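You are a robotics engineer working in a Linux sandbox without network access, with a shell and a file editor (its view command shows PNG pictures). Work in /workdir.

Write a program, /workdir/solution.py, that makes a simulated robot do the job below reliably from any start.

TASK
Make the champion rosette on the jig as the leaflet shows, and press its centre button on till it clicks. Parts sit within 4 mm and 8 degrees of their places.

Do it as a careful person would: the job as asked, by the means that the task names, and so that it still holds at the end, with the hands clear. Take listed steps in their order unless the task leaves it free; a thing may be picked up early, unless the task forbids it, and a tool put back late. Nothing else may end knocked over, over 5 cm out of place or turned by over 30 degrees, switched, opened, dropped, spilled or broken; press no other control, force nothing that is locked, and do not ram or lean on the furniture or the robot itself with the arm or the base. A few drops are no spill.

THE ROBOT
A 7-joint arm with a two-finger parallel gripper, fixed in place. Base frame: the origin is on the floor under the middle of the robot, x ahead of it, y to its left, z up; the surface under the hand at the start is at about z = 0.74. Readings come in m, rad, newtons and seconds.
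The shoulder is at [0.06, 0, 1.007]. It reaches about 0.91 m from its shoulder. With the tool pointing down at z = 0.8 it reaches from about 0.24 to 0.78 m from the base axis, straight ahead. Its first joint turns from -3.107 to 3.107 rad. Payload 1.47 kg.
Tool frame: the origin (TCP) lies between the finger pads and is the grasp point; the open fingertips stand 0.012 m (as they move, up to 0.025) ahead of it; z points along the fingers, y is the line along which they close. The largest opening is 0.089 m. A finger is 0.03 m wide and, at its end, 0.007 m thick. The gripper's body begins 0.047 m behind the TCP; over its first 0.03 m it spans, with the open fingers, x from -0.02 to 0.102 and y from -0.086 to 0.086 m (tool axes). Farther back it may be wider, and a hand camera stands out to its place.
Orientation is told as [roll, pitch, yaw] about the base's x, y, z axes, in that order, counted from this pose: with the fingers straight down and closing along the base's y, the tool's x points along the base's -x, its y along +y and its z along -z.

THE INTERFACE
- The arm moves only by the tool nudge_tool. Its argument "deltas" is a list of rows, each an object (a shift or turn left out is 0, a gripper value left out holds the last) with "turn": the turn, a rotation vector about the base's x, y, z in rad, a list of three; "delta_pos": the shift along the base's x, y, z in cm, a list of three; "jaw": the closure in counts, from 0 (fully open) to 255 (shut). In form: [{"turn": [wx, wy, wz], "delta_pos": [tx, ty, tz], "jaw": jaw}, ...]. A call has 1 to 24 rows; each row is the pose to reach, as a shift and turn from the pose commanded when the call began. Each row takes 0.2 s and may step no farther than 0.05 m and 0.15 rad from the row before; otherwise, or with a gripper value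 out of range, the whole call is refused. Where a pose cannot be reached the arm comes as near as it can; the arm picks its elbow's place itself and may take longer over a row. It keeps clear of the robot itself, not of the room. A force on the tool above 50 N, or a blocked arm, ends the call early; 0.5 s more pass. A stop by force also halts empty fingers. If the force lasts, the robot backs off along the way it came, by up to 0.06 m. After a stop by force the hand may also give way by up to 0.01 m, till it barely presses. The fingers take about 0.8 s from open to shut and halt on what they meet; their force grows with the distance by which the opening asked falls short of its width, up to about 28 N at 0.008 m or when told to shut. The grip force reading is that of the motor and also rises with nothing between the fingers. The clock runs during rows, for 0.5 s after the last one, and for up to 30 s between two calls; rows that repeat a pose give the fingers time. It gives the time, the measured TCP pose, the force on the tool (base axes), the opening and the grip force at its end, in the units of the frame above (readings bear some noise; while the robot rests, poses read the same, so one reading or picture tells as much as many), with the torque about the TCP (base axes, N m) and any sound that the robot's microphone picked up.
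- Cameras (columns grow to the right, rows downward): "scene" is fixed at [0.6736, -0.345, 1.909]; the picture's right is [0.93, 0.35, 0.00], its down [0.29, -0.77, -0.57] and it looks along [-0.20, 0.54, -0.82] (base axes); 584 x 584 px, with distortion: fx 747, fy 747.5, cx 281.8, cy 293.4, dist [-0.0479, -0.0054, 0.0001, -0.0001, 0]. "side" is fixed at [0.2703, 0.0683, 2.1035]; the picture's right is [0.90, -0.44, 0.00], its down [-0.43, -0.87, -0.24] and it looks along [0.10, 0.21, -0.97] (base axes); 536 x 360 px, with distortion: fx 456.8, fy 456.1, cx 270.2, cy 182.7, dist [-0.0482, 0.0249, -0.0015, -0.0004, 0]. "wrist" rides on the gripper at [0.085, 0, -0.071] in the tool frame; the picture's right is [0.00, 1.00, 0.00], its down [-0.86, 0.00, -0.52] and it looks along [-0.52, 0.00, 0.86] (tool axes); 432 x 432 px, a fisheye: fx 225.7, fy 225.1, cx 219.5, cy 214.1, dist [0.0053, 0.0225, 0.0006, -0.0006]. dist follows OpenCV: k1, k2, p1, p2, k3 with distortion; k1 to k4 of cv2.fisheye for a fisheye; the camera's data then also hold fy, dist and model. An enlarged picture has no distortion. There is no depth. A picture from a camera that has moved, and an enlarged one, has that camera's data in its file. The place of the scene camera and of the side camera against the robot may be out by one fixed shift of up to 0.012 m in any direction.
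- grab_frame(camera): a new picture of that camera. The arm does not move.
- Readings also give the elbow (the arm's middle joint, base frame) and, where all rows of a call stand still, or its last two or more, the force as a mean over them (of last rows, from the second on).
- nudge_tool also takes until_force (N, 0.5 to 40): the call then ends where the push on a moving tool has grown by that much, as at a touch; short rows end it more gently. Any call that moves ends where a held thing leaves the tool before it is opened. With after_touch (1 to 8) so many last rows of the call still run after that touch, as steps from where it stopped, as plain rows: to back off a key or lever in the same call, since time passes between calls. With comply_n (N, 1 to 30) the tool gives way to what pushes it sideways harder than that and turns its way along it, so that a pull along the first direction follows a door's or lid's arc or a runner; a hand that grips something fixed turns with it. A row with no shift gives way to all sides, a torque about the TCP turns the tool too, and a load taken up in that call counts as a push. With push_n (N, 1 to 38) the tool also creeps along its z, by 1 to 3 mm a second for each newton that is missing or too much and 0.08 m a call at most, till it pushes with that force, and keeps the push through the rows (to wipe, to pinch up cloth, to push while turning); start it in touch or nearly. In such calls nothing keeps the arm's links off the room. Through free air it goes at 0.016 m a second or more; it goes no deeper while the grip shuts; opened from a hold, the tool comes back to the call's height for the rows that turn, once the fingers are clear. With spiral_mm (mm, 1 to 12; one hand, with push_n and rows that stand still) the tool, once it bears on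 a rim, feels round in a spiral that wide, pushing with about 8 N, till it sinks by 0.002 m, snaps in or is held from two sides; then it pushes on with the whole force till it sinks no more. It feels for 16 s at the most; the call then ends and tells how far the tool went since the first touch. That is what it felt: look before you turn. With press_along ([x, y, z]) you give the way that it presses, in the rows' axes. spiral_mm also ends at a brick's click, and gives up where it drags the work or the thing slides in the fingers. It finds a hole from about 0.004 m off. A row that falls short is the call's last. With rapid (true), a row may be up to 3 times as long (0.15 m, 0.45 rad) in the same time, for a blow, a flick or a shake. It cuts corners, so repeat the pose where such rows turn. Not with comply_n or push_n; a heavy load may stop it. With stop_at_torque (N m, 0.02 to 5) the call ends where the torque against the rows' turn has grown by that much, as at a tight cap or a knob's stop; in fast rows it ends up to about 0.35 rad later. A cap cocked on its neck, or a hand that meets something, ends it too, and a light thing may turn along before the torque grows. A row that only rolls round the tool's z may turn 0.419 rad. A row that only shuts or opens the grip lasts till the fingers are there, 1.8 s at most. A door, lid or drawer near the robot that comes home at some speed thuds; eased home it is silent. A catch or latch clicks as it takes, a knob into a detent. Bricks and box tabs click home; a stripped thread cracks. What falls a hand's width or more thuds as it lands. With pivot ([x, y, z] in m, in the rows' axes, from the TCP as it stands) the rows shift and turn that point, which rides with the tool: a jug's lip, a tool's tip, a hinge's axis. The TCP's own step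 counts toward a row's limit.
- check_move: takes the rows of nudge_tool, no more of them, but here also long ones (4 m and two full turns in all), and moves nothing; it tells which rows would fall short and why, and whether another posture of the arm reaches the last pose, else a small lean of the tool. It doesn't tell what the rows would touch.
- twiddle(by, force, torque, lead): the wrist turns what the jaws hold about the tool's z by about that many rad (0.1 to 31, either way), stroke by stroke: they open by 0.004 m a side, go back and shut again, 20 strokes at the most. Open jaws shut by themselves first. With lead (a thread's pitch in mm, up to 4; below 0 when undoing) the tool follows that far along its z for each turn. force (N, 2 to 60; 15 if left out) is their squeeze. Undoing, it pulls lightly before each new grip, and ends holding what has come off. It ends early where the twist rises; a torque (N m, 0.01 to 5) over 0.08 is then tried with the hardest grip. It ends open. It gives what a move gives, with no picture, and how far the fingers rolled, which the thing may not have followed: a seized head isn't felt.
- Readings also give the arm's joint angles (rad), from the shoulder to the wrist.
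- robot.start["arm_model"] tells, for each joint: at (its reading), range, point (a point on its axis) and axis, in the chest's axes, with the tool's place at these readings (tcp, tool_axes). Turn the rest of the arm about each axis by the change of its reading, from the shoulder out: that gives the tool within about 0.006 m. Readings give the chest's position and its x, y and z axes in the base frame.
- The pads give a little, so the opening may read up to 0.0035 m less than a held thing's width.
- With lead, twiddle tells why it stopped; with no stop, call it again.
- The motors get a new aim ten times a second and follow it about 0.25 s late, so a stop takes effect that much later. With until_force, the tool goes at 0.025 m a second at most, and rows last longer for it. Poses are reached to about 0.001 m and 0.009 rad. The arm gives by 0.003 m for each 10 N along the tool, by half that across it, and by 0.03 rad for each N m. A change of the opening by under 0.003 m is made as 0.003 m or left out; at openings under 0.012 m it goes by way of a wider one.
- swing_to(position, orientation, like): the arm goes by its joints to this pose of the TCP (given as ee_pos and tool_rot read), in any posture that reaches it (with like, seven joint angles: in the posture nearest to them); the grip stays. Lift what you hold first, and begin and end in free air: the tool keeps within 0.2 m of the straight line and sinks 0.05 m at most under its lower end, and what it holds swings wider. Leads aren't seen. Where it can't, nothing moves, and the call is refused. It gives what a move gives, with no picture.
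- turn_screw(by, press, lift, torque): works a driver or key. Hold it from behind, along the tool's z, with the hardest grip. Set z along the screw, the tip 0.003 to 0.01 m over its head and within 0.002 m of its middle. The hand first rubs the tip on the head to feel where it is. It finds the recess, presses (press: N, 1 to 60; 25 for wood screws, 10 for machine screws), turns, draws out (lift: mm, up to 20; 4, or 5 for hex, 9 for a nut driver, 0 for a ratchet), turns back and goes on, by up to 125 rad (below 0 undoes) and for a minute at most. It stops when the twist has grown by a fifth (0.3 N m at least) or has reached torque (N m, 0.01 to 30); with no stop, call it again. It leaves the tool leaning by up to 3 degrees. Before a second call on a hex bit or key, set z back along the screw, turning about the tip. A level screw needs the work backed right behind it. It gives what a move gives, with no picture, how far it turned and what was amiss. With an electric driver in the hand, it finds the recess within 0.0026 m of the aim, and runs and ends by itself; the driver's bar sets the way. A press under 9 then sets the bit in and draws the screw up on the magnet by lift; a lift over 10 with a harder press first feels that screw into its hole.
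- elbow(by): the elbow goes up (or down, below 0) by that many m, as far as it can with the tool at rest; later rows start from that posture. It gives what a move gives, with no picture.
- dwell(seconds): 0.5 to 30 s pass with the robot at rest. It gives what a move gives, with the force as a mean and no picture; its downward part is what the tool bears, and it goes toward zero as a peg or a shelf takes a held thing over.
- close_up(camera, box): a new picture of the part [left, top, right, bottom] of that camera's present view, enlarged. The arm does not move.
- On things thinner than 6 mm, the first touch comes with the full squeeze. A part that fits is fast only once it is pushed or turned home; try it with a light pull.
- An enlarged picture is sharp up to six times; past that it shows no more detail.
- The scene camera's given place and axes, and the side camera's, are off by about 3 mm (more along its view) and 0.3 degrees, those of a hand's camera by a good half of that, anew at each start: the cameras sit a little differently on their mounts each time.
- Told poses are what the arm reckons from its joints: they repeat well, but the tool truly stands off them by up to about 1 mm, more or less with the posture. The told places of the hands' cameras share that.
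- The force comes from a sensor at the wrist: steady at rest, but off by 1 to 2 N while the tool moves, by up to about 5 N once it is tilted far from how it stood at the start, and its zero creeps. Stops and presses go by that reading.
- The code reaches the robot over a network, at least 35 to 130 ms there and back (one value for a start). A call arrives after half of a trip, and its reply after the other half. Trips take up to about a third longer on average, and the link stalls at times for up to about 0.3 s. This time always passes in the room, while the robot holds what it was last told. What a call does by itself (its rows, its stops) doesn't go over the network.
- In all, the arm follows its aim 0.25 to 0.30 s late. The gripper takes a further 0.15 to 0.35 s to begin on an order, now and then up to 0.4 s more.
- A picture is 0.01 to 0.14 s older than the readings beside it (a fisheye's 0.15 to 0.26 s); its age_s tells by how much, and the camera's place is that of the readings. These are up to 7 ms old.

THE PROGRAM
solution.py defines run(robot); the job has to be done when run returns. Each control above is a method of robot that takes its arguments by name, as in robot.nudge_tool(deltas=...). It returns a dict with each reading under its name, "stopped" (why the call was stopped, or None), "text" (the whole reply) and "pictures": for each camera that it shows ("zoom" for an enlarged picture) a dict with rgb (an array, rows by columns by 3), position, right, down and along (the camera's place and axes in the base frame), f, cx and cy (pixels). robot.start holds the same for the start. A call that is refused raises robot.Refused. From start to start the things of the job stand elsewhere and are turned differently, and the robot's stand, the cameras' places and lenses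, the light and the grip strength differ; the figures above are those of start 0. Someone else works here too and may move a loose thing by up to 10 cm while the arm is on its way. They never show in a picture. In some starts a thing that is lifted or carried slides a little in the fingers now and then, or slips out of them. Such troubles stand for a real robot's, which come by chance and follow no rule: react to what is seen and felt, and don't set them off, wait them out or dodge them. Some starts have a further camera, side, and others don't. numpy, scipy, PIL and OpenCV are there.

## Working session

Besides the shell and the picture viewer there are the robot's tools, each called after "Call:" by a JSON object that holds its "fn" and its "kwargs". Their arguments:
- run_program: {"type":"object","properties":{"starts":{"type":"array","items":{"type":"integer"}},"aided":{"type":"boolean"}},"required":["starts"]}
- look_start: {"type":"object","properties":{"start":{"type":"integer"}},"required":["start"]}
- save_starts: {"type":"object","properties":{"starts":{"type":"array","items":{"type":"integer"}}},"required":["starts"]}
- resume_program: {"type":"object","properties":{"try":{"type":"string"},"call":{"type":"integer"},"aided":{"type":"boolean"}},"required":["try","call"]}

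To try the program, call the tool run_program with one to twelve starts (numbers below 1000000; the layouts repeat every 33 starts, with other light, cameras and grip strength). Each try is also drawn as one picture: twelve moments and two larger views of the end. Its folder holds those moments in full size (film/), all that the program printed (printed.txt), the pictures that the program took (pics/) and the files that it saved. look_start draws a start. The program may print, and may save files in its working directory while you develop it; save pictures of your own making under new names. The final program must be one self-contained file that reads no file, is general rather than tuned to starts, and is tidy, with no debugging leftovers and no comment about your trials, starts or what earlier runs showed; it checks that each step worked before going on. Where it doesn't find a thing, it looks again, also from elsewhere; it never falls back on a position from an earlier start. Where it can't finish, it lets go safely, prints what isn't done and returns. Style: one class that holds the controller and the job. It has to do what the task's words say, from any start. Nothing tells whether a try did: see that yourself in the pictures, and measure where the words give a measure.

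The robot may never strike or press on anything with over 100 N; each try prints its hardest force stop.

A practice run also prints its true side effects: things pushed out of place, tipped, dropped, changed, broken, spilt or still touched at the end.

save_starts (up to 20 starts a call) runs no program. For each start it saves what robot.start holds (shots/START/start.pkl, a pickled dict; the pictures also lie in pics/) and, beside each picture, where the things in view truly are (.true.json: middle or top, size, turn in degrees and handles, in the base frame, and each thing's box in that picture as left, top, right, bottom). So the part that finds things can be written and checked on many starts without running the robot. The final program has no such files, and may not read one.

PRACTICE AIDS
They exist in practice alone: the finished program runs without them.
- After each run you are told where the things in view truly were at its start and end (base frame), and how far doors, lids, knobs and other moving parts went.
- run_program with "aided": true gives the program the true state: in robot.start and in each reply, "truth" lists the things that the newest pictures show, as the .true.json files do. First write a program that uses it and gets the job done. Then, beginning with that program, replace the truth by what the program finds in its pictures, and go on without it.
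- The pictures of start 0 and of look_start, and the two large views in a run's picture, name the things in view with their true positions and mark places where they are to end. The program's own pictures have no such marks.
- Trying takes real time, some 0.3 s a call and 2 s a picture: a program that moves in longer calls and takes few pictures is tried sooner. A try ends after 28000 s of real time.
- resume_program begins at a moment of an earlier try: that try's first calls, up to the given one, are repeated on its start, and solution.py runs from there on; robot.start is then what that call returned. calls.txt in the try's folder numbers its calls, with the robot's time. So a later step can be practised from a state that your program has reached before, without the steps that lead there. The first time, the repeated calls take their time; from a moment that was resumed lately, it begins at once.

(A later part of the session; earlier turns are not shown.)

```bash
cd /workdir && cat src/3_fit.py src/4_move.py
```

```text
    # ------------------------------------------------------------------ fine measuring

    @staticmethod
    def shade(colours, tint):
        """A value that is high on the given tint and low on what lies beside it."""
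        r, g, b = np.moveaxis(colours, -1, 0)
        return dict(red=r - g, yellow=g - b, blue=b - r, white=colours.min(-1), line=g)[tint]

    def round_edge(self, radius, z, tint, inward=False, **more):
        normals = self.circle(72)
        return dict(points=radius * normals + z * UP, normals=-normals if inward else normals,
                    tint=tint, **more)

    def edges_of(self, name, seated=False):
        """A part's edges. wall is the height of a side of the same tint; rough is in mm."""
        part = PARTS[name]
        kind, top, tint, radius = part["kind"], part["top"], part["tint"], part["radius"]
        if kind == "disc":
            return [self.round_edge(radius - 0.0002, top - 0.001, tint, wall=np.nan if seated else 0.001)]
        if kind == "button":
            return [self.round_edge(BUTTON_RING_RADIUS, top, "line")]
        if kind == "frill":
            hub = part["width"] / 2
            return [self.round_edge(hub - 0.0001, top - 0.0004, "white", wall=np.nan),
                    self.round_edge(hub - HUB_WALL, top, "white", inward=True),
                    self.round_edge(radius - 0.0001, FRILL_THICKNESS / 2, tint, rough=1.0)]
        end = self.outward(np.linspace(-np.pi / 2, np.pi / 2, 20))
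        side = np.repeat([[0.0, 1, 0], [0, -1, 0]], 36, 0)
        along = np.tile(np.linspace(-0.15, -0.005, 36), 2)[:, None] * [1, 0, 0]
        normals = np.vstack([end, side])
        points = radius * normals + np.vstack([0 * end, along]) + top * UP
        return [self.round_edge(0.007, top, tint, inward=True),
                dict(points=points, normals=normals, tint=tint, wall=top)]

    def in_sight(self, view, points):
        """Which points lie in the wrist camera's picture, with no part of the hand before them."""
        pixels = self.project(view, points)
        inside = ((pixels > 3) & (pixels < np.array(view["rgb"].shape[1::-1]) - 4)).all(-1)
        share = np.linspace(0, 1, 60)[:, None, None]
        ray = points + share * (view["camera"][:3, 3] - points)
        x, y, z = np.moveaxis(self.apply(np.linalg.inv(view["tool"]), ray), -1, 0)
        above_tip = np.interp(view["gap"], *TIP_LEAD) + 0.001 - z
        behind_pad = np.abs(y) - view["gap"] / 2 + 0.001
        finger = ((np.abs(x) < FINGER_HALF_WIDTH + 0.002) & (above_tip > 0) & (behind_pad > 0)
                  & (behind_pad < 0.01 + 0.5 * above_tip))
        body = (np.abs(x) < 0.04) & (z < -0.045)
        return inside & ~(finger | body).any(0)

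    def edge_response(self, view, pose, edge, offsets, blur):
        """How strongly the edge shows at each offset along its normals, where it is in sight."""
        points, normals = edge["points"].copy(), edge["normals"]
        to_camera = self.apply(np.linalg.inv(pose), view["camera"][:3, 3]) - points
        points[(to_camera * normals).sum(1) > 0, 2] -= edge.get("wall", 0.0)
        shown = np.isfinite(points[:, 2])
        shown[shown] = self.in_sight(view, self.apply(pose, points[shown]))
        points, normals = points[shown], normals[shown]
        if not shown.any():
            return points, normals, np.zeros((0, len(offsets)))
        probes = self.apply(pose, points[:, None] + offsets[:, None] * normals[:, None])
        order, width = 2 if edge["tint"] == "line" else 1, blur / (offsets[1] - offsets[0])
        slope = gaussian_filter1d(self.shade(self.colours(view, probes), edge["tint"]), width,
                                  order=order, mode="nearest", truncate=6)
        return points, normals, slope * (-width) ** order

    def centre_on(self, view, pose, edges, reach):
        """The pose, slid in its own plane to where its edges show best."""
        offsets = np.arange(-1.5 * reach, 1.5 * reach, 0.0001)
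        slides = self.grid((0, 0), 0, reach, 0.0003).reshape(-1, 3)
        votes = np.zeros(len(slides))
        for edge in edges:
            _, normals, response = self.edge_response(view, pose, edge, offsets, 0.0006)
            cells = np.searchsorted(offsets, normals @ slides.T).clip(0, len(offsets) - 1)
            votes += np.take_along_axis(response.clip(0, 25), cells, 1).sum(0)
        return pose @ self.pose(slides[votes.argmax()])

    def trace(self, view, pose, edges, reach):
        """Finds the edges near where the pose has them, as rays in the camera's frame."""
        marks = []
        for index, edge in enumerate(edges):
            rough = edge.get("rough", 0.15) / 1000
            offsets = np.arange(-1, 1, 0.01) * (reach + rough + 0.001)
            points, normals, response = self.edge_response(view, pose, edge, offsets,
                                                           0.0002 + rough / 2 + reach / 20)
            response[:, np.abs(offsets) > reach + rough] = 0
            seen = self.apply(pose, points + offsets[response.argmax(1), None] * normals)
            marks.append(dict(points=points, normals=normals, clear=response.max(1) > 4,
                              rays=self.apply(np.linalg.inv(view["camera"]), seen),
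                              rough=np.full(len(points), rough), edge=np.full(len(points), index)))
        return {key: np.concatenate([m[key] for m in marks]) for key in marks[0]}

    @staticmethod
    def misfit(camera, pose, marks):
        """How far each traced edge point lies off the part's edge, in units of its roughness."""
        local = np.linalg.inv(pose) @ camera
        rays = marks["rays"] @ local[:3, :3].T
        hits = local[:3, 3] + rays * ((marks["points"][:, 2] - local[2, 3]) / rays[:, 2])[:, None]
        return ((hits - marks["points"]) * marks["normals"]).sum(1) / marks["rough"]

    def fit(self, view, guess, edges, freedom=LYING_FLAT, reach=0.008):
        """The pose that lays the edges on the picture, and the share of them that agrees."""
        start = self.centre_on(view, guess, edges, reach)
        is_round = all(np.allclose(np.cross(e["points"], e["normals"])[:, 2], 0) for e in edges)
        freedom = np.multiply(freedom, [1, 1, 1, 1, 1, not is_round])

        def moved(change):
            return start @ self.shifted(np.eye(4), *np.split(change[:6] * freedom, 2))

        def misfits(change, marks):
            # Blur and exposure make each edge look a little wider or narrower than it is.
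            return self.misfit(view["camera"], moved(change), marks) - 0.5 * change[6 + marks["edge"]]

        def cost(change, marks, slack):
            off = misfits(change, marks)[marks["clear"]] / slack
            return np.concatenate([0.6 * slack * np.sign(off) * np.sqrt(np.log1p(off ** 2)), change])

        change = np.zeros(6 + len(edges))
        for span, slack in ((0.004, 6), (0.002, 3), (0.001, 1.5), (0.0006, 1)):
            marks = self.trace(view, moved(change), edges, span)
            if marks["clear"].sum() < 15:
                return guess, 0.0
            change = least_squares(cost, change, args=(marks, slack), max_nfev=30).x
        return moved(change), np.mean(marks["clear"] & (np.abs(misfits(change, marks)) < 2.5))

    def upright(self, view, pose):
        """The button's pose turned so that x is up for its horse, and how well the horse matches."""
        shape = np.zeros((300, 300), np.float32)
        cv2.fillPoly(shape, [np.int32(np.round(np.array(HORSE_MM) * 10 + 150))], 1)
        points = np.linspace(0.002, 0.014, 25)[:, None, None] * self.circle(360)
        cells = np.float32(points * 1e4)
        horse = cv2.remap(shape, 150 - cells[..., 1], 150 + cells[..., 0], cv2.INTER_LINEAR)
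        face = self.apply(pose, points + PARTS["centre button"]["top"] * UP)
        dark = -self.shade(self.colours(view, face), "white")
        horse, dark = [(a - a.mean()) / (a.std() + 1e-6) for a in (horse, dark)]
        match = np.array([np.mean(np.roll(horse, turn, 1) * dark) for turn in range(360)])
        return pose @ self.pose((0, 0, 0), np.radians(match.argmax())), match.max()

    # ------------------------------------------------------------------ cameras

    def corrected(self, camera, picture):
        view = self.view_of(picture)
        view["rgb"] = view["rgb"] * self.gain[camera]
        view["camera"] = self.shifted(view["camera"], self.camera_shift[camera])
        if camera == "wrist":
            view.update(camera=view["camera"] @ self.mount_error, gap=self.gap,
                        tool=view["camera"] @ np.linalg.inv(self.mount))
        self.views.append(dict(view, rgb=picture["rgb"], gain=self.gain[camera], t=self.reply.get("t")))  #DEV
        return view

    def look(self, camera):
        return self.corrected(camera, self.robot.grab_frame(camera=camera)["pictures"][camera])

    def close_up(self, points):
        """An enlarged wrist picture that takes in the points."""
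        pixels = self.project(dict(self.wrist_view, camera=self.tool @ self.mount), points)
        size = self.wrist_view["rgb"].shape[0]
        pixels = pixels.clip(0.07 * size, 0.93 * size)
        half = max(np.ptp(pixels, axis=0).max() / 2, size / 12)
        middle = np.clip((pixels.min(0) + pixels.max(0)) / 2, half, size - half)
        box = [int(round(edge)) for edge in (*(middle - half), *(middle + half))]
        reply = self.robot.close_up(camera="wrist", box=box)
        self.truth.update({t["name"]: {k: t[k] for k in ("centre", "yaw", "tilt", "foot_top_z") if k in t} for t in reply.get("truth") or []})  #DEV
        return self.corrected("wrist", reply["pictures"]["zoom"])

    def close_up_of(self, name, pose, margin):
        part = PARTS[name]
        points = (part["radius"] + margin) * self.circle(16) + part["top"] * UP
        if part["kind"] == "streamer":
            points = np.vstack([points, points - [0.1, 0, 0]])
        return self.close_up(self.apply(pose, points))

    # ------------------------------------------------------------------ moving

    def note(self, reply):
        """Takes over the readings of a reply."""
        self.reply = reply
        self.tool = self.pose(reply["ee_pos"])
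        self.tool[:3, :3] = Rotation.from_euler("xyz", reply["tool_rot"]).as_matrix() @ TOOL_DOWN
        self.gap = reply["finger_gap"]
        extra = {k: v for k, v in reply.items() if not k.startswith("stopped ") and v is not None and k not in ('text', 't', 'ee_pos', 'tool_rot', 'wrist_force', 'moment', 'finger_gap', 'grasp_force', 'joint angles', 'elbow', "joints allow a turn about the tool's z of", 'chest position', 'chest axes', 'truth', 'pictures', 'mean force', 'arm_model') and "changed by as much" not in str(v)}  #DEV
        if extra: self.log("EXTRA", extra)  #DEV

    def hand(self, position, heading, lean=0.0):
        """A tool pose with the camera toward heading and the fingers leaning out that way."""
        out = self.pose(position, heading)
        out[:3, :3] = out[:3, :3] @ Rotation.from_euler("xy", [np.pi, -lean]).as_matrix()
        return out

    @staticmethod
    def bearing(pose):
        return np.arctan2(pose[1, 3] - SHOULDER[1], pose[0, 3] - SHOULDER[0])

    def wrist_turn(self, tool):
        return self.wrap(self.heading(tool) - self.bearing(tool))

    @staticmethod
    def reach_to_spare(tool):
        flange = tool[:3, 3] - HAND_LENGTH * tool[:3, 2] - SHOULDER
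        along = flange @ tool[:3, 2]
        return ARM_REACH - np.hypot(along, np.sqrt(flange @ flange - along ** 2) - WRIST_OFFSET)

    def leaflet_clearance(self, tool, balls=HAND_BALLS):
        """The least distance between the leaflet's wedge and balls that ride with the tool."""
        x, y, z = self.apply(np.linalg.inv(self.leaflet) @ tool, balls[:, :3]).T
        ridge = LEAFLET_SIZE[1] * np.array([np.sin(LEAFLET_LEAN), np.cos(LEAFLET_LEAN)])
        back = np.arctan2(LEAFLET_DEPTH - ridge[0], ridge[1])
        off = np.max([z * np.sin(LEAFLET_LEAN) - x * np.cos(LEAFLET_LEAN), z - ridge[1],
                      z * np.sin(back) + (x - LEAFLET_DEPTH) * np.cos(back), 0 * z], 0)
        return np.min(np.hypot(off, np.maximum(np.abs(y) - LEAFLET_SIZE[0] / 2, 0)) - balls[:, 3])

    def off_jig(self, points):
        """How far points lie outside the jig's footprint; below zero inside it."""
        local = self.apply(np.linalg.inv(self.jig), points)[..., :2]
        return (np.abs(local - JIG_MIDDLE) - JIG_HALF).max(-1)

    def follow(self, poses, gap=None, **options):
        """Runs through the poses, one a row. False if the robot stopped before the last."""
        for first in range(0, len(poses), 24):
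            rows = [dict(delta_pos=(100 * (pose[:3, 3] - self.aim[:3, 3])).tolist(),
                         turn=self.turn_between(self.aim, pose).tolist())
                    for pose in poses[first:first + 24]]
            if gap is not None:
                rows[0]["jaw"] = int(round(255 * (1 - np.clip(gap / FULL_GAP, 0, 1))))
            self.note(self.robot.nudge_tool(deltas=rows, **options))
            self.aim = poses[first:first + 24][-1]
            if self.reply["stopped"] or np.linalg.norm((self.tool - self.aim)[:3, 3]) > 0.004:
                self.aim = self.tool
                return False
        return True

    @staticmethod
    def turn_between(start, end):
        return Rotation.from_matrix(end[:3, :3] @ start[:3, :3].T).as_rotvec()

    def move(self, goal, step=0.02, rest=1, **options):
        """Goes straight to the goal, in rows of at most step, and rests there for some rows."""
        shift, turn = (goal - self.aim)[:3, 3], self.turn_between(self.aim, goal)
        count = int(max(np.linalg.norm(shift) / step, np.linalg.norm(turn) / 0.12)) + 1
        poses = [self.shifted(self.aim, shift * k / count, turn * k / count)
                 for k in range(1, count + 1)]
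        return self.follow(poses + [goal] * rest, **options)

    def set_gap(self, gap):
        self.follow([self.aim] * 3, gap)

    def arc(self, start, goal, tuck):
        """Poses from start to goal round the shoulder, drawn in by tuck on the way."""
        ends = np.array([[np.linalg.norm(p[:2, 3] - SHOULDER[:2]), self.bearing(p), p[2, 3],
                          self.wrist_turn(p)] for p in (start, goal)])
        leans = [self.shifted(p, -p[:3, 3], -self.heading(p) * UP) for p in (start, goal)]
        lean_change = self.turn_between(*leans)

        def at(share):
            radius, bearing, z, turn = ends[0] + share * (ends[1] - ends[0])
            radius -= min(tuck * np.sin(np.pi * share), max(radius - 0.33, 0))
            place = SHOULDER * [1, 1, 0] + radius * self.outward(bearing) + z * UP
            return self.pose(place, bearing + turn) @ self.shifted(leans[0], 0, share * lean_change)

        for count in range(2, 200, 2):
            poses = [at(share) for share in np.linspace(0, 1, count + 1)]
            if all(np.linalg.norm((b - a)[:3, 3]) < 0.035
                   and np.linalg.norm(self.turn_between(a, b)) < 0.14
                   for a, b in zip(poses, poses[1:])):
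                break
        return poses[1:]

    def travel(self, goal, gap=None, balls=HAND_BALLS):
        """Goes to a goal above the work, within reach and clear of the leaflet."""
        def room(pose):
            return min(self.leaflet_clearance(pose, balls), self.reach_to_spare(pose) + 0.03, 0.025)

        wanted = min(room(self.aim), room(goal)) - 0.003
        ways = []
        for tuck in (0.0, 0.04, 0.08, 0.14, 0.22, 0.35):
            way = self.arc(self.aim, goal, tuck)
            ways.append((min(map(room, way)), way))
            if ways[-1][0] >= wanted:
                break
        least, way = max(ways, key=lambda option: option[0])
        if tuck: self.log("tuck", tuck, least, wanted)  #DEV
        if least < min(wanted, 0.0):
            raise RuntimeError("there is no free way past the leaflet")
        return self.follow(way + [goal], gap)

    def rise_to(self, z):
        if self.aim[2, 3] < z - 0.002:
            return self.move(self.shifted(self.aim, (z - self.aim[2, 3]) * UP))
        return True

    def swing(self, goal):
        """Goes to the goal by the joints, into a posture with the elbow up."""
        angles = Rotation.from_matrix(goal[:3, :3] @ TOOL_DOWN).as_euler("xyz")
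        like = [float(self.bearing(goal)), 0.0, 0.0, 2.0, 0.0, 1.2, float(-self.wrist_turn(goal))]
        try:
            self.note(self.robot.swing_to(position=goal[:3, 3].tolist(),
                                          orientation=angles.tolist(), like=like))
            self.aim = self.tool if self.reply["stopped"] else goal
        except self.robot.Refused:
            self.log("swing refused")  #DEV
            self.travel(goal)
```

```bash
cd /workdir && cat src/5_job.py; ls runs/006_start29 runs/006_start29/pics | head -120
```

```text
    # ------------------------------------------------------------------ the workplace

    def survey(self):
        """Finds the jig and the leaflet, then calibrates the wrist camera on the jig."""
        views = {camera: self.look(camera) for camera in self.fixed_cameras}
        jigs = {camera: self.spot_jig(view) for camera, view in views.items()}
        score, self.jig = max(jigs.values(), key=lambda match: match[0])
        self.log("jig", score)  #DEV
        bearing = self.bearing(self.jig)
        self.leaflet = max((self.spot_leaflet(v) for v in views.values()), key=lambda m: m[0])[1]
        self.swing(self.hand(self.jig[:3, 3] - 0.2 * self.outward(bearing) + 0.22 * UP, bearing, 0.5))
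        view = self.look("wrist")
        score, self.jig = self.spot_jig(view, self.jig[:3, 3], 0.3)
        self.log("jig wrist", score)  #DEV
        score, leaflet = self.spot_leaflet(view)
        self.log("leaflet wrist", score, self.six(self.leaflet, leaflet))  #DEV
        self.leaflet = leaflet
        self.calibrate()
        for camera, (score, jig) in jigs.items():
            if score > 0.4 and np.linalg.norm((self.jig - jig)[:3, 3]) < 0.05:
                self.camera_shift[camera] = (self.jig - jig)[:3, 3]

    def feel_jig(self):
        """The height of the jig's top, by a light touch of the fingertips."""
        lead = np.interp(0.015, *TIP_LEAD)
        above = self.hand(self.apply(self.jig, (-0.065, 0, lead + 0.012)), self.bearing(self.jig))
        self.travel(self.shifted(above, 0.03 * UP), gap=0.015)
        self.move(above)
        missed = self.move(self.shifted(above, -0.024 * UP), step=0.0015, rest=0, until_force=3)
        z = self.tool[2, 3] - lead
        self.move(self.shifted(above, 0.02 * UP))
        if missed:
            raise RuntimeError("the jig's top was not felt")
        return z

    def calibrate(self):
        """Sees the printed ring from several sides; solves for it and for the camera's mount."""
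        self.jig[2, 3] = self.feel_jig()
        self.table_z = self.jig[2, 3] - JIG_HEIGHT
        ring = [self.round_edge(RING_RADIUS, 0.0, "line")]
        sights, tools, cameras = [], [], []
        for turn, lean, back, height in RING_VIEWS:
            heading = self.bearing(self.jig) + turn
            place = self.jig[:3, 3] - back * self.outward(heading) + height * UP
            self.travel(self.hand(place, heading, lean), gap=FULL_GAP)
            view = self.close_up(self.apply(self.jig, (RING_RADIUS + 0.012) * self.circle(16)))
            tools.append(self.tool)
            cameras.append(view["camera"])
            seen, share = self.fit(view, self.jig, ring, (0.01, 0.01, 0.005, 0.005, 0.005, 0), 0.01)
            if share > 0.7:
                sights.append((view["camera"], self.trace(view, seen, ring, 0.0004)))
        if len(sights) < len(RING_VIEWS) - 2:
            raise RuntimeError("the jig's ring was not seen clearly")
        offsets = np.linalg.lstsq(np.vstack([np.hstack([t[:3, :3], np.eye(3)]) for t in tools]),
                                  np.concatenate([(c - t)[:3, 3] for t, c in zip(tools, cameras)]),
                                  rcond=None)[0]
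        self.mount[:3, 3], self.camera_shift["wrist"] = offsets[:3], -offsets[3:]
        self.mount[:3, :3] = Rotation.from_matrix(
            [t[:3, :3].T @ c[:3, :3] for t, c in zip(tools, cameras)]).mean().as_matrix()

        def unpack(q):
            return (self.shifted(np.eye(4), 0.003 * q[:3], 0.004 * q[3:6]),
                    self.shifted(self.jig, (0.02 * q[6], 0.02 * q[7], 0)))

        def cost(q):
            error, jig = unpack(q)
            return np.concatenate([q] + [
                0.15 * self.misfit(self.shifted(camera, -offsets[3:]) @ error, jig, marks)
                for camera, marks in sights])

        solution = least_squares(cost, np.zeros(8))
        self.mount_error, self.jig = unpack(solution.x)
        self.log("calib", len(sights), offsets * 1e3, self.six(np.eye(4), self.mount_error), "rms", np.std(solution.fun[8:]), "jig", self.jig[:3, 3] * 1e3)  #DEV
        points, normals = self.fan_lines()
        view = self.close_up(self.apply(self.jig, np.vstack([1.08 * points, 0.04 * self.circle(8)])))
        seen, share = self.fit(view, self.jig, ring + [dict(points=points, normals=normals,
                                                            tint="line", rough=0.3)], reach=0.002)
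        self.log("fan", share, self.six(self.jig, seen), np.degrees(self.heading(seen)))  #DEV
        if share > 0.75:
            self.jig = self.pose(self.jig[:3, 3], self.heading(seen))

    # ------------------------------------------------------------------ the parts

    def grip_pose(self, name, pose, heading, lean):
        """The tool's pose for taking a part, with heading and lean counted in the part's frame."""
        part = PARTS[name]
        inset = 0.012 * min(lean / 0.35, 1)
        along = -STREAMER_GRIP if part["kind"] == "streamer" else 0.0
        tips = (along, 0, part["tips"] + (FINGER_HALF_WIDTH - inset) * np.sin(lean))
        back_to_tcp = self.pose((inset, 0, -np.interp(part["width"], *TIP_LEAD)))
        return pose @ self.hand(tips, heading, lean) @ back_to_tcp

    def strain(self, tool, gap):
        """How awkward it is to work at this tool pose; infinite where it can't be done."""
        raised = self.shifted(tool, LOOK_HEIGHT * UP)
        room = min(self.leaflet_clearance(tool), self.leaflet_clearance(raised))
        corners = self.apply(tool, [(x * FINGER_HALF_WIDTH, y * (gap / 2 + FINGER_THICKNESS),
                                     np.interp(gap, *TIP_LEAD)) for x in (-1, 0, 1) for y in (-1, 1)])
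        on_jig = (self.off_jig(corners) < 0.003) & (corners[:, 2] < self.jig[2, 3] - 0.002)
        if (min(self.reach_to_spare(tool), self.reach_to_spare(raised)) < 0 or room < 0.006
                or abs(self.wrist_turn(tool)) > WRIST_TURN_LIMIT or on_jig.any()):
            return np.inf
        return 0.2 * self.wrist_turn(tool) ** 2 + 60 * max(0.035 - room, 0)

    def goal_of(self, name, hold):
        """The easiest way to set a part, held thus, in its place: (strain, the part's pose)."""
        part = PARTS[name]
        below = dict(zip(list(PARTS)[5:], ("blue frill", "red frill", "backing disc"))).get(name, "backing disc")
        axis = self.placed.get(below, self.jig)[:2, 3]
        turns = [part["turn"]] if "turn" in part else (
            np.radians(np.arange(-90, 91, 30)) - self.heading(np.linalg.inv(hold)))
        goals = [self.pose((*axis, self.jig[2, 3] + part["seat"]), self.heading(self.jig) + turn)
                 for turn in turns]
        lift = max(-part["tips"], 0) * UP
        return min(((self.strain(self.shifted(goal, lift) @ np.linalg.inv(hold), part["width"]), goal)
                    for goal in goals), key=lambda option: option[0])

    def plan_grip(self, name, pose):
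        part = PARTS[name]
        headings = [0.0] if part["kind"] == "streamer" else (
            np.radians(np.arange(-150, 151, 10)) + self.bearing(pose) - self.heading(pose))
        best = (np.inf, None)
        for lean in np.radians(np.arange(0, 56, 4)):
            if 6 * lean > best[0]:
                break
            for heading in headings:
                grip = self.grip_pose(name, pose, heading, lean)
                cost = 6 * lean + self.strain(grip, part["width"] + SPARE_GAP)
                if cost < best[0]:
                    cost += min(self.goal_of(name, np.linalg.inv(grip) @ pose)[0], 20)
                if cost < best[0]:
                    best = (cost, grip)
        if best[1] is None:
            raise RuntimeError(f"the {name} lies where the hand can't take it")
        return best[1]

    def locate(self, name):
        score, pose = max((self.spot_part(self.look(camera), name, self.jig[:3, 3], 0.65)
                           for camera in self.fixed_cameras), key=lambda match: match[0])
        self.log(name, "spotted", score)  #DEV
        self.travel(self.shifted(self.plan_grip(name, pose), LOOK_HEIGHT * UP), gap=PARTS[name]["width"] + SPARE_GAP)
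        view = self.close_up_of(name, pose, 0.02)
        score, near = self.spot_part(self.look("wrist"), name, pose[:3, 3], 0.15)
        fine, share = self.fit(view, near, self.edges_of(name))
        if PARTS[name]["kind"] == "button":
            fine, match = self.upright(view, fine)
        self.log(" near", score, self.six(pose, near), "fine", share, self.six(near, fine), fine[:3, 3] * 1e3, self.truth.get(name))  #DEV
        return fine

    def assemble(self, name):
        part = PARTS[name]
        pose = self.locate(name)
        grip = self.plan_grip(name, pose)
        self.travel(self.shifted(grip, LOOK_HEIGHT * UP))
        self.move(grip, step=0.005, until_force=5)
        self.set_gap(part["width"] - 0.004)
        self.log(" gap", self.gap * 1e3, self.reply["grasp_force"], self.reply["wrist_force"], "lean", np.degrees(np.arccos(-grip[2, 2])))  #DEV
        view = self.close_up_of(name, pose, 0.006)
        seen, share = self.fit(view, pose, self.edges_of(name))
        hold = np.linalg.inv(view["tool"]) @ seen
        self.log(" gripped", share, self.six(pose, seen), hold[:3, 3] * 1e3)  #DEV
        free, share = self.fit(view, seen, self.edges_of(name), ANY_WAY)
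        self.log("  free", share, self.six(seen, free))  #DEV
        goal = self.goal_of(name, hold)[1]
        carry = self.jig[2, 3] + 0.04 + max(-part["tips"], 0)
        self.rise_to(self.aim[2, 3] + carry - seen[2, 3])

        def over(z):
            return self.shifted(goal, (z - goal[2, 3]) * UP) @ np.linalg.inv(hold)

        self.travel(over(carry))
        self.move(over(self.jig[2, 3] + part["entry"] + 0.004), rest=2)
        view = self.close_up_of(name, self.tool @ hold, 0.006)
        free, share = self.fit(view, view["tool"] @ hold, self.edges_of(name), ANY_WAY)
        self.log("  held", share, self.six(view["tool"] @ hold, free), "gap", self.gap * 1e3, self.truth.get(name))  #DEV
        self.log("  at", self.six(goal, self.tool @ hold))  #DEV
        for z in (0.002, 0.0005, -0.002):
            ok = self.move(over(self.jig[2, 3] + part["entry"] + z), step=0.001, until_force=3)
            self.log("  at", ok, self.six(goal, self.tool @ hold), self.reply["wrist_force"])  #DEV
        end = goal[2, 3] + (0.001 - part["tips"] if part["kind"] == "streamer" else -0.004)
        ok = self.move(over(end), step=0.0015, until_force=4)
        self.log("  end", ok, self.six(goal, self.tool @ hold), self.reply["wrist_force"])  #DEV
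        if part["kind"] == "button":
            self.follow([self.aim] * 6, push_n=6)
            self.aim = self.tool
            self.log("  push", self.six(goal, self.tool @ hold), self.reply["wrist_force"])  #DEV
        self.set_gap(part["width"] + 0.008)
        self.rise_to(self.aim[2, 3] + LOOK_HEIGHT)
        view = self.close_up_of(name, goal, 0.02)
        seen, share = self.fit(view, goal, self.edges_of(name, True))
        self.log("  placed", share, self.six(goal, seen), self.truth.get(name))  #DEV
        free, share = self.fit(view, seen, self.edges_of(name, True), ANY_WAY)
        self.log("  free", share, self.six(seen, free))  #DEV
        self.placed[name] = seen
        if part["kind"] == "button":
            top = self.hand(goal[:3, 3] + (0.025 + 0.0135) * UP, self.heading(self.aim))
            self.move(self.shifted(top, 0.02 * UP), gap=0.004)
            self.move(self.shifted(top, -0.01 * UP), step=0.0015, until_force=3)
            self.log("  touch", self.six(top, self.tool), self.reply["wrist_force"])  #DEV
            for k in range(14):
                self.note(self.robot.nudge_tool(deltas=[dict(delta_pos=[0, 0, -0.12])] * 3))
                self.log("  press", self.six(top, self.tool), self.reply["wrist_force"])  #DEV
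                if self.reply["wrist_force"][2] > 36: break
            self.aim = self.tool
            self.rise_to(self.aim[2, 3] + 0.07)
            view = self.close_up_of(name, goal, 0.02)
            self.close_up_of(name, goal, 0.1)
            self.log(self.truth)  #DEV

    def make(self):
        self.survey()
        for name in PARTS:
            self.assemble(name)


def run(robot):
    maker = RosetteMaker(robot)  #DEV
    try: return maker.make()  #DEV
    finally: __import__("pickle").dump(maker.views, open("views.pkl", "wb"))  #DEV
    RosetteMaker(robot).make()
runs/006_start29:
calls.txt
film
film.png
pics
printed.txt
solution.py
views.pkl

runs/006_start29/pics:
000_scene.json
000_scene.png
000_side.json
000_side.png
000_wrist.json
000_wrist.png
001_scene.json
001_scene.png
002_side.json
002_side.png
005_wrist.json
005_wrist.png
012_zoom.json
012_zoom.png
014_zoom.json
014_zoom.png
017_zoom.json
017_zoom.png
019_zoom.json
019_zoom.png
022_zoom.json
022_zoom.png
024_zoom.json
024_zoom.png
026_zoom.json
026_zoom.png
028_zoom.json
028_zoom.png
029_scene.json
029_scene.png
030_side.json
030_side.png
032_zoom.json
032_zoom.png
033_wrist.json
033_wrist.png
038_zoom.json
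038_zoom.png
044_zoom.json
044_zoom.png
052_zoom.json
052_zoom.png
053_scene.json
053_scene.png
054_side.json
054_side.png
057_zoom.json
057_zoom.png
058_wrist.json
058_wrist.png
063_zoom.json
063_zoom.png
068_zoom.json
068_zoom.png
076_zoom.json
076_zoom.png
077_scene.json
077_scene.png
078_side.json
078_side.png
081_zoom.json
081_zoom.png
082_wrist.json
082_wrist.png
087_zoom.json
087_zoom.png
092_zoom.json
092_zoom.png
100_zoom.json
100_zoom.png
101_scene.json
101_scene.png
102_side.json
102_side.png
104_zoom.json
104_zoom.png
105_wrist.json
105_wrist.png
110_zoom.json
110_zoom.png
115_zoom.json
115_zoom.png
123_zoom.json
123_zoom.png
124_scene.json
124_scene.png
125_side.json
125_side.png
127_zoom.json
127_zoom.png
128_wrist.json
128_wrist.png
133_zoom.json
133_zoom.png
137_zoom.json
137_zoom.png
145_zoom.json
145_zoom.png
146_scene.json
146_scene.png
147_side.json
147_side.png
149_zoom.json
149_zoom.png
150_wrist.json
150_wrist.png
155_zoom.json
155_zoom.png
159_zoom.json
159_zoom.png
```

```bash
cd /workdir && cat runs/006_start29/printed.txt | cut -c1-260; cat my/tile.py; cd runs/006_start29/pics; python3 ../../../my/tile.py /workdir/my/t.png 4 432 057_zoom.png 058_wrist.png 063_zoom.png 068_zoom.png 076_zoom.png 081_zoom.png 087_zoom.png 092_zoom.png 100_zoom.png 104_zoom.png 110_zoom.png 115_zoom.png
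```

```text
[0.0] jig 0.859
[7.0] jig wrist 0.882
[7.0] leaflet wrist 0.189 [-17.74   2.38   0.     0.     0.    -0.  ]
[33.7] calib 5 [ 84.98  -0.04 -70.76  -0.09  -0.7   -0.65] [ 0.86  0.38  2.64  0.04 -0.08 -0.24] rms 0.449 jig [395.31 396.27 756.1 ]
[33.7] fan 0.847 [-0.25  0.65 -0.09  0.   -0.02 -0.  ] 44.999
[33.7] backing disc spotted 1.0
[37.0]  near 1.0 [-52.5  85.5   0.    0.    0.    0. ] fine 0.0 [0. 0. 0. 0. 0. 0.] [297.81 661.77 740.  ] {'centre': [0.3, 0.661, 0.755], 'yaw': -127.0, 'tilt': 0, 'foot_top_z': [0.74, 0.77]}
[43.9]  gap 8.0 23.3 [0.3, -0.1, 0.3] lean 0.0
[43.9]  gripped 0.929 [ 0.14 -0.44  0.1   0.01  0.    0.  ] [-0.23  0.27 31.91]
[43.9]   free 0.929 [0.2  0.26 0.34 0.79 0.02 0.  ]
[45.4] tuck 0.08 0.024 0.022
[50.7]   held 0.952 [ 0.23  0.22  0.99 -0.82  1.31  0.  ] gap 8.0 {'centre': [0.396, 0.396, 0.775], 'yaw': -133.0, 'tilt': 0, 'foot_top_z': [0.76, 0.79]}
[50.7]   at [ 0.18 -0.17  6.69  0.1  -0.02  0.01]
[52.2]   at True [ 0.17 -0.07  4.59  0.1  -0.02  0.01] [0.3, 0.1, 0.0]
[53.4]   at True [ 0.18 -0.17  3.49  0.1  -0.02  0.01] [0.4, 0.2, -0.1]
[54.8]   at True [ 0.36  0.05  1.29  0.1  -0.02  0.01] [0.3, 0.3, 0.1]
[56.1]   end False [ 0.55  0.17 -0.41  0.1  -0.02  0.01] [0.1, 0.0, 0.7]
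[59.3]   placed 0.944 [-0.71  0.71 -0.01  0.    0.   -0.  ] {'centre': [0.395, 0.396, 0.768], 'yaw': -132.0, 'tilt': 0, 'foot_top_z': [0.753, 0.783]}
[59.3]   free 0.946 [ 0.06 -0.03 -0.09  0.07  0.49 -0.  ]
[59.3] red streamer spotted 0.883
[64.6]  near 0.877 [ 1.41  1.82 -0.    0.    0.    0.  ] fine 1.0 [-1.16  0.2  -0.02  0.   -0.    0.11] [187.88 558.46 751.98] {'centre': [0.162, 0.494, 0.753], 'yaw': -23.0, 'tilt': 0, 'foot_top_z': [0.752, 0.753]}
[71.0]  gap 26.4 1.7 [0.4, 0.2, 1.3] lean 0.005
[71.0]  gripped 0.469 [-0.3   0.77 -0.12  0.    0.   -0.52] [69.83 -0.52 18.89]
[71.0]   free 0.766 [-0.42 -0.42 -3.14 19.62 -1.51  1.08]
[76.2]   held 0.73 [-0.47 -0.46 -3.34 20.1  -1.69  1.11] gap 26.4 {'centre': [0.332, 0.366, 0.788], 'yaw': -65.0, 'tilt': 0, 'foot_top_z': [0.787, 0.789]}
[76.2]   at [-0.96  0.06 30.61  0.18  0.13 -0.24]
[77.7]   at True [-0.96  0.28 28.71  0.18  0.13 -0.24] [0.1, 0.0, 0.3]
[78.9]   at True [-1.01  0.41 27.51  0.18  0.13 -0.24] [0.4, 0.1, 0.3]
[80.3]   at True [-1.09  0.01 25.31  0.18  0.13 -0.24] [0.2, 0.1, 0.4]
[83.5]   end True [-0.43  0.25  7.51  0.18  0.13 -0.24] [0.1, 0.1, 0.2]
[86.4]   placed 1.0 [-0.58 -0.63 -0.08 -0.   -0.    0.2 ] {'centre': [0.333, 0.367, 0.757], 'yaw': -65.0, 'tilt': 0, 'foot_top_z': [0.756, 0.757]}
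[86.4]   free 1.0 [-0.09  0.02 -1.23  0.5   0.2   0.01]
[86.4] yellow streamer spotted 0.931
[92.1]  near 0.944 [ 0.49  1.88 -0.    0.    0.    0.07] fine 0.525 [-3.03  0.14 -0.03 -0.   -0.01  0.19] [136.64 577.44 751.97] {'centre': [0.111, 0.516, 0.753], 'yaw': -23.0, 'tilt': 0, 'foot_top_z': [0.752, 0.753]}
[98.5]  gap 25.9 1.9 [-0.1, 0.3, 1.3] lean 0.007
[98.5]  gripped 0.278 [ 0.23 -0.99  0.01  0.   -0.    0.12] [70.79  2.   18.34]
[98.5]   free 0.511 [  2.58   2.   -13.1    1.13   0.23  -0.03]
[104.1]   held 0.504 [  2.55   2.07 -13.11   0.28  -0.09  -0.  ] gap 25.9 {'centre': [0.364, 0.337, 0.788], 'yaw': -25.0, 'tilt': 0, 'foot_top_z': [0.787, 0.789]}
[104.1]   at [-0.22  0.17 29.72  0.13 -0.04 -0.07]
[105.8]   at True [-0.62  0.4  27.72  0.13 -0.04 -0.19] [0.1, 0.1, 0.3]
[107.0]   at True [-0.4   0.17 26.42  0.13 -0.04 -0.19] [0.2, 0.2, 0.2]
[108.3]   at True [-0.01 -0.2  23.82  0.13 -0.04 -0.19] [0.4, 0.2, 1.0]
[111.3]   end False [-0.65 -0.05 10.15  0.13  0.02 -0.19] [0.3, 0.0, 0.4]
[114.3]   placed 0.291 [-1.95  0.41  0.11 -0.    0.01 -1.05] {'centre': [0.364, 0.336, 0.772], 'yaw': -25.0, 'tilt': 10, 'foot_top_z': [0.756, 0.787]}
[114.3]   free 1.0 [  1.89   1.89  24.32   0.75 -10.16   0.84]
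[114.3] blue streamer spotted 0.838
[119.5]  near 0.832 [ 1.46  0.78 -0.    0.    0.   -0.01] fine 1.0 [-0.69  0.18 -0.04  0.   -0.    0.19] [238.84 536.3  751.96] {'centre': [0.212, 0.473, 0.753], 'yaw': -23.0, 'tilt': 0, 'foot_top_z': [0.752, 0.753]}
[125.9]  gap 26.4 1.2 [0.2, -0.1, 1.1] lean 0.002
[125.9]  gripped 0.477 [-0.02 -0.65 -0.12 -0.    0.    0.74] [69.89  0.74 18.72]
[125.9]   free 0.772 [ -0.4    0.55  -3.29 -17.37  -1.31  -0.91]
[130.8]   held 0.772 [ -0.45   0.56  -3.61 -17.22  -1.56  -0.95] gap 26.4 {'centre': [0.345, 0.348, 0.788], 'yaw': -45.0, 'tilt': 0, 'foot_top_z': [0.787, 0.789]}
[130.8]   at [-0.82 -0.02 27.95  0.07  0.05  0.06]
[132.4]   at True [-0.47  0.05 26.15  0.07  0.05  0.06] [0.3, 0.1, 0.6]
[133.6]   at True [-0.5   0.12 25.49  0.07 -0.06  0.06] [0.2, 0.0, 0.9]
[134.9]   at True [-0.61  0.05 21.95  0.07  0.05  0.06] [0.2, 0.0, 0.4]
[136.1]   end False [-0.18  0.05 21.65  0.07  0.05  0.06] [-0.3, -0.3, 1.4]
[139.1]   placed 0.282 [-3.16  0.62  0.12 -0.    0.01 -1.13] {'centre': [0.345, 0.35, 0.772], 'yaw': -46.0, 'tilt': 11, 'foot_top_z': [0.756, 0.789]}
[139.1]   free 0.994 [  2.64   0.98  23.83  -0.37 -10.28   0.37]
[139.1] blue frill spotted 0.934
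[142.0]  near 0.828 [ 0. -9.  0.  0.  0.  0.] fine 1.0 [ 1.22  0.77  0.02  0.   -0.    0.  ] [541.53 278.05 740.02] {'centre': [0.542, 0.278, 0.749], 'yaw': 98.0, 'tilt': 0, 'foot_top_z': [0.74, 0.759]}
[148.0]  gap 14.7 7.8 [-0.1, 0.2, 0.5] lean 0.004
[148.0]  gripped 1.0 [ 0.2  -0.1  -0.02  0.    0.    0.  ] [-0.05  0.34 30.88]
[148.0]   free 1.0 [-0.34 -0.01 -0.25  0.39  0.36 -0.  ]
[152.7]   held 0.979 [-0.55 -0.07 -0.39  0.34  0.53 -0.  ] gap 14.7 {'centre': [0.396, 0.397, 0.797], 'yaw': 113.0, 'tilt': 0, 'foot_top_z': [0.787, 0.806]}
[152.7]   at [ 0.43  0.4  26.62  0.09 -0.24 -0.22]
[154.2]   at True [ 0.35  0.11 24.62  0.09 -0.24 -0.22] [0.2, 0.2, 0.5]
[155.6]   at False [ 0.47  0.18 24.52  0.09 -0.24 -0.22] [0.0, -0.1, 0.5]
[156.9]   at False [ 0.59  0.25 24.52  0.09 -0.24 -0.22] [0.1, 0.0, 0.4]
[158.0]   end False [ 0.69  0.23 24.52  0.09 -0.24 -0.22] [0.0, -0.1, 0.5]
[161.0]   placed 0.24 [-6.7  -2.74  0.03  0.    0.    0.  ] {'centre': [0.395, 0.396, 0.795], 'yaw': 114.0, 'tilt': 11, 'foot_top_z': [0.773, 0.818]}
[161.0]   free 0.337 [  3.     0.72  14.67 -10.39  18.08  -0.  ]
[161.0] red frill spotted 0.998
[164.3]  near 0.923 [ 1.5 -7.5  0.   0.   0.   0. ] fine 1.0 [-1.23 -0.81 -0.05  0.01 -0.    0.  ] [435.58 115.46 739.95] {'centre': [0.436, 0.115, 0.748], 'yaw': 30.0, 'tilt': 0, 'foot_top_z': [0.74, 0.755]}
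[170.5]  gap 23.2 8.1 [0.1, 0.2, 0.4] lean 0.007
[170.5]  gripped 1.0 [-0.14  0.27 -0.08  0.01 -0.   -0.  ] [-0.1   0.32 31.06]
[170.5]   free 1.0 [-0.49 -0.02 -0.48  0.51  0.14 -0.  ]
[176.0]   held 0.938 [-0.01  0.27 -0.2   2.51 -3.76 -0.  ] gap 22.7 {'centre': [0.389, 0.396, 0.799], 'yaw': 60.0, 'tilt': 5, 'foot_top_z': [0.787, 0.81]}
[176.0]   at [ 1.32  3.54 26.04  0.46  0.06  0.41]
[177.2]   at False [ 1.04  3.58 26.04  0.19  0.33  0.41] [-0.4, -0.2, 1.0]
[178.3]   at False [ 1.32  3.57 25.94  0.1   0.06  0.18] [0.2, 0.4, 0.2]
[179.6]   at False [ 1.33  3.79 25.94  0.1   0.06  0.18] [0.1, 0.3, 0.3]
[180.8]   end False [ 2.22  3.78 26.14  0.1   0.06  0.18] [-0.1, 0.0, 0.1]
[183.7]   placed 0.164 [ 5.17  1.69  0.   -0.    0.   -0.  ] {'centre': [0.39, 0.396, 0.799], 'yaw': 60.0, 'tilt': 8, 'foot_top_z': [0.782, 0.815]}
[183.7]   free 0.164 [ 4.8   0.52  7.74 -3.78 -4.2   0.  ]
[183.7] yellow frill spotted 0.824
[188.3]  near 0.97 [1.5 0.  0.  0.  0.  0. ] fine 0.995 [ 0.04 -0.37 -0.09  0.   -0.01  0.  ] [664.35  15.91 739.91] {'centre': [0.664, 0.016, 0.746], 'yaw': 123.0, 'tilt': 0, 'foot_top_z': [0.74, 0.752]}
[194.3]  gap 30.7 8.1 [0.0, -0.2, 0.5] lean 0.009
[194.3]  gripped 0.915 [-0.43 -1.25 -0.14  0.01 -0.01 -0.  ] [-0.47  0.26 30.75]
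[194.3]   free 0.915 [-0.86  0.03 -0.84  0.32  0.3   0.  ]
[201.0]   held 0.866 [-1.09  0.39 -0.52  3.57  2.67 -0.  ] gap 31.2 {'centre': [0.393, 0.398, 0.796], 'yaw': 167.0, 'tilt': 5, 'foot_top_z': [0.788, 0.805]}
[201.0]   at [ 1.13  1.84 22.54  0.68 -0.15 -0.1 ]
[202.5]   at False [ 0.85  1.69 22.44  0.28 -0.27  0.01] [-0.8, 0.1, 1.2]
[203.7]   at False [ 0.55  0.55 22.35 -0.13  0.18  0.01] [-0.1, 0.2, 0.2]
[204.9]   at False [ 0.55  0.91 22.35 -0.24  0.18  0.13] [-0.1, -0.1, 0.2]
[206.0]   end False [ 0.69  0.91 22.25 -0.24  0.18  0.13] [-0.1, 0.2, 0.6]
[208.9]   placed 0.397 [-3.01  0.09 -0.03  0.    0.   -0.  ] {'centre': [0.392, 0.395, 0.776], 'yaw': 170.0, 'tilt': 25, 'foot_top_z': [0.751, 0.802]}
[208.9]   free 0.951 [ 0.67  2.25  2.16 25.35  2.11 -0.  ]
[208.9] centre button spotted 0.762
[212.6]  near 0.633 [0.  1.5 0.  0.  0.  0. ] fine 1.0 [  0.25  -0.16  -0.03   0.01   0.   -58.  ] [583.06 140.11 739.97] {'centre': [0.584, 0.139, 0.747], 'yaw': -148.0, 'tilt': 0, 'foot_top_z': [0.74, 0.753]}
[219.2]  gap 41.6 18.5 [0.3, 0.2, 0.4] lean 0.008
[219.2]  gripped 1.0 [ 0.63 -0.54 -0.07  0.02  0.   -0.  ] [-0.24  0.34 27.64]
[219.2]   free 0.708 [ 4.55  5.71  6.35  1.66 -3.18 -0.  ]
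[225.5]   held 1.0 [-0.14 -0.06 -0.17  0.37  0.11 -0.  ] gap 41.6 {'centre': [0.395, 0.396, 0.795], 'yaw': -46.0, 'tilt': 0, 'foot_top_z': [0.788, 0.802]}
[225.5]   at [-0.16 -0.69 11.47 -0.19 -0.45 -0.33]
[226.9]   at True [-0.16 -0.69  9.37 -0.19 -0.45 -0.33] [0.3, -0.1, 0.2]
[228.1]   at True [ 0.05 -0.62  8.27 -0.19 -0.45 -0.33] [0.2, 0.1, 0.2]
[229.5]   at True [ 0.19 -0.76  5.07 -0.19 -0.45 -0.33] [-0.1, 0.0, 0.5]
[231.0]   end False [ 0.69  0.01  3.17 -0.19 -0.45 -0.33] [-0.1, 0.1, 0.5]
[233.3]   push [ 1.   -0.17  0.17  0.02 -0.5  -0.27] [0.8, 0.5, 3.7]
[236.3]   placed 0.653 [ 4.   -1.47 -0.02  0.01  0.    0.  ] {'centre': [0.399, 0.398, 0.782], 'yaw': -51.0, 'tilt': 6, 'foot_top_z': [0.772, 0.792]}
[236.3]   free 1.0 [-1.26 -0.13 -1.28  5.99  3.13 -0.  ]
[241.4]   touch [-0.05  0.04  0.5  -0.   -0.4  -0.06] [0.0, -0.3, 0.5]
[243.2]   press [-0.96 -0.32  1.2  -0.   -0.4  -0.06] [-0.4, -0.5, 3.1]
[244.4]   press [-0.66 -0.13  1.2  -0.   -0.29 -0.06] [-0.5, -0.5, 4.8]
[245.6]   press [-0.45  0.06  1.3  -0.   -0.29 -0.06] [-1.2, -1.4, 6.8]
[246.7]   press [-0.25  0.05  1.2  -0.   -0.29 -0.06] [-1.9, -2.0, 8.6]
[247.9]   press [-0.04  0.14  1.2  -0.11 -0.23 -0.06] [-1.4, -2.4, 10.0]
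[249.1]   press [-0.14  0.14  1.3  -0.11 -0.11 -0.06] [-1.8, -1.8, 11.5]
[250.3]   press [-0.14  0.14  1.3  -0.11 -0.11 -0.06] [-2.4, -2.5, 13.5]
[251.5]   press [-0.14  0.14  1.4  -0.11 -0.11 -0.06] [-3.9, -3.9, 17.4]
[252.7]   press [-0.04  0.24  1.4  -0.11  0.   -0.06] [-4.4, -4.7, 19.4]
[253.9]   press [ 0.17  0.43  1.4   0.    0.   -0.06] [-5.0, -5.2, 21.2]
[255.1]   press [ 0.59  0.91  1.4  -0.11  0.   -0.06] [-5.3, -5.7, 23.0]
[256.2]   press [ 1.01  1.39  1.4  -0.11  0.   -0.  ] [-5.6, -6.2, 24.6]
[257.4]   press [ 1.01  1.29  1.5  -0.23  0.11  0.06] [-4.8, -5.6, 25.6]
[258.6]   press [ 1.11  1.39  1.5  -0.11  0.11  0.06] [-6.0, -7.0, 29.6]
[259.7] EXTRA {'stopped': 'stopped in row 4: the held thing left the tool; the commanded pose is now the measured one'}
[259.7] {'backing disc': {'centre': [0.396, 0.396, 0.768], 'yaw': -134.0, 'tilt': 0, 'foot_top_z': [0.753, 0.783]}, 'red streamer': {'centre': [0.333, 0.368, 0.757], 'yaw': -66.0, 'tilt': 0, 'foot_top_z': [0.756, 0.757]}, 'yellow streamer': {'centre': [0.357, 
import sys,numpy as np,cv2,os
# tile.py out cols size files...
out,cols,size=sys.argv[1],int(sys.argv[2]),int(sys.argv[3])
ims=[]
for f in sys.argv[4:]:
    im=cv2.imread(f); s=size/max(im.shape[:2])
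    im=cv2.resize(im,None,fx=s,fy=s,interpolation=cv2.INTER_AREA if s<1 else cv2.INTER_CUBIC)
    c=np.zeros((size,size,3),np.uint8); c[:im.shape[0],:im.shape[1]]=im[:size,:size]
    p=f.split('/'); lab=(p[1][:12]+' ' if p[0]=='runs' else '')+p[-1][:-4]
    cv2.putText(c,lab,(3,12),0,0.4,(255,0,255),1); ims.append(c)
while len(ims)%cols: ims.append(ims[0]*0)
cv2.imwrite(out,np.vstack([np.hstack(ims[i:i+cols]) for i in range(0,len(ims),cols)]))
```

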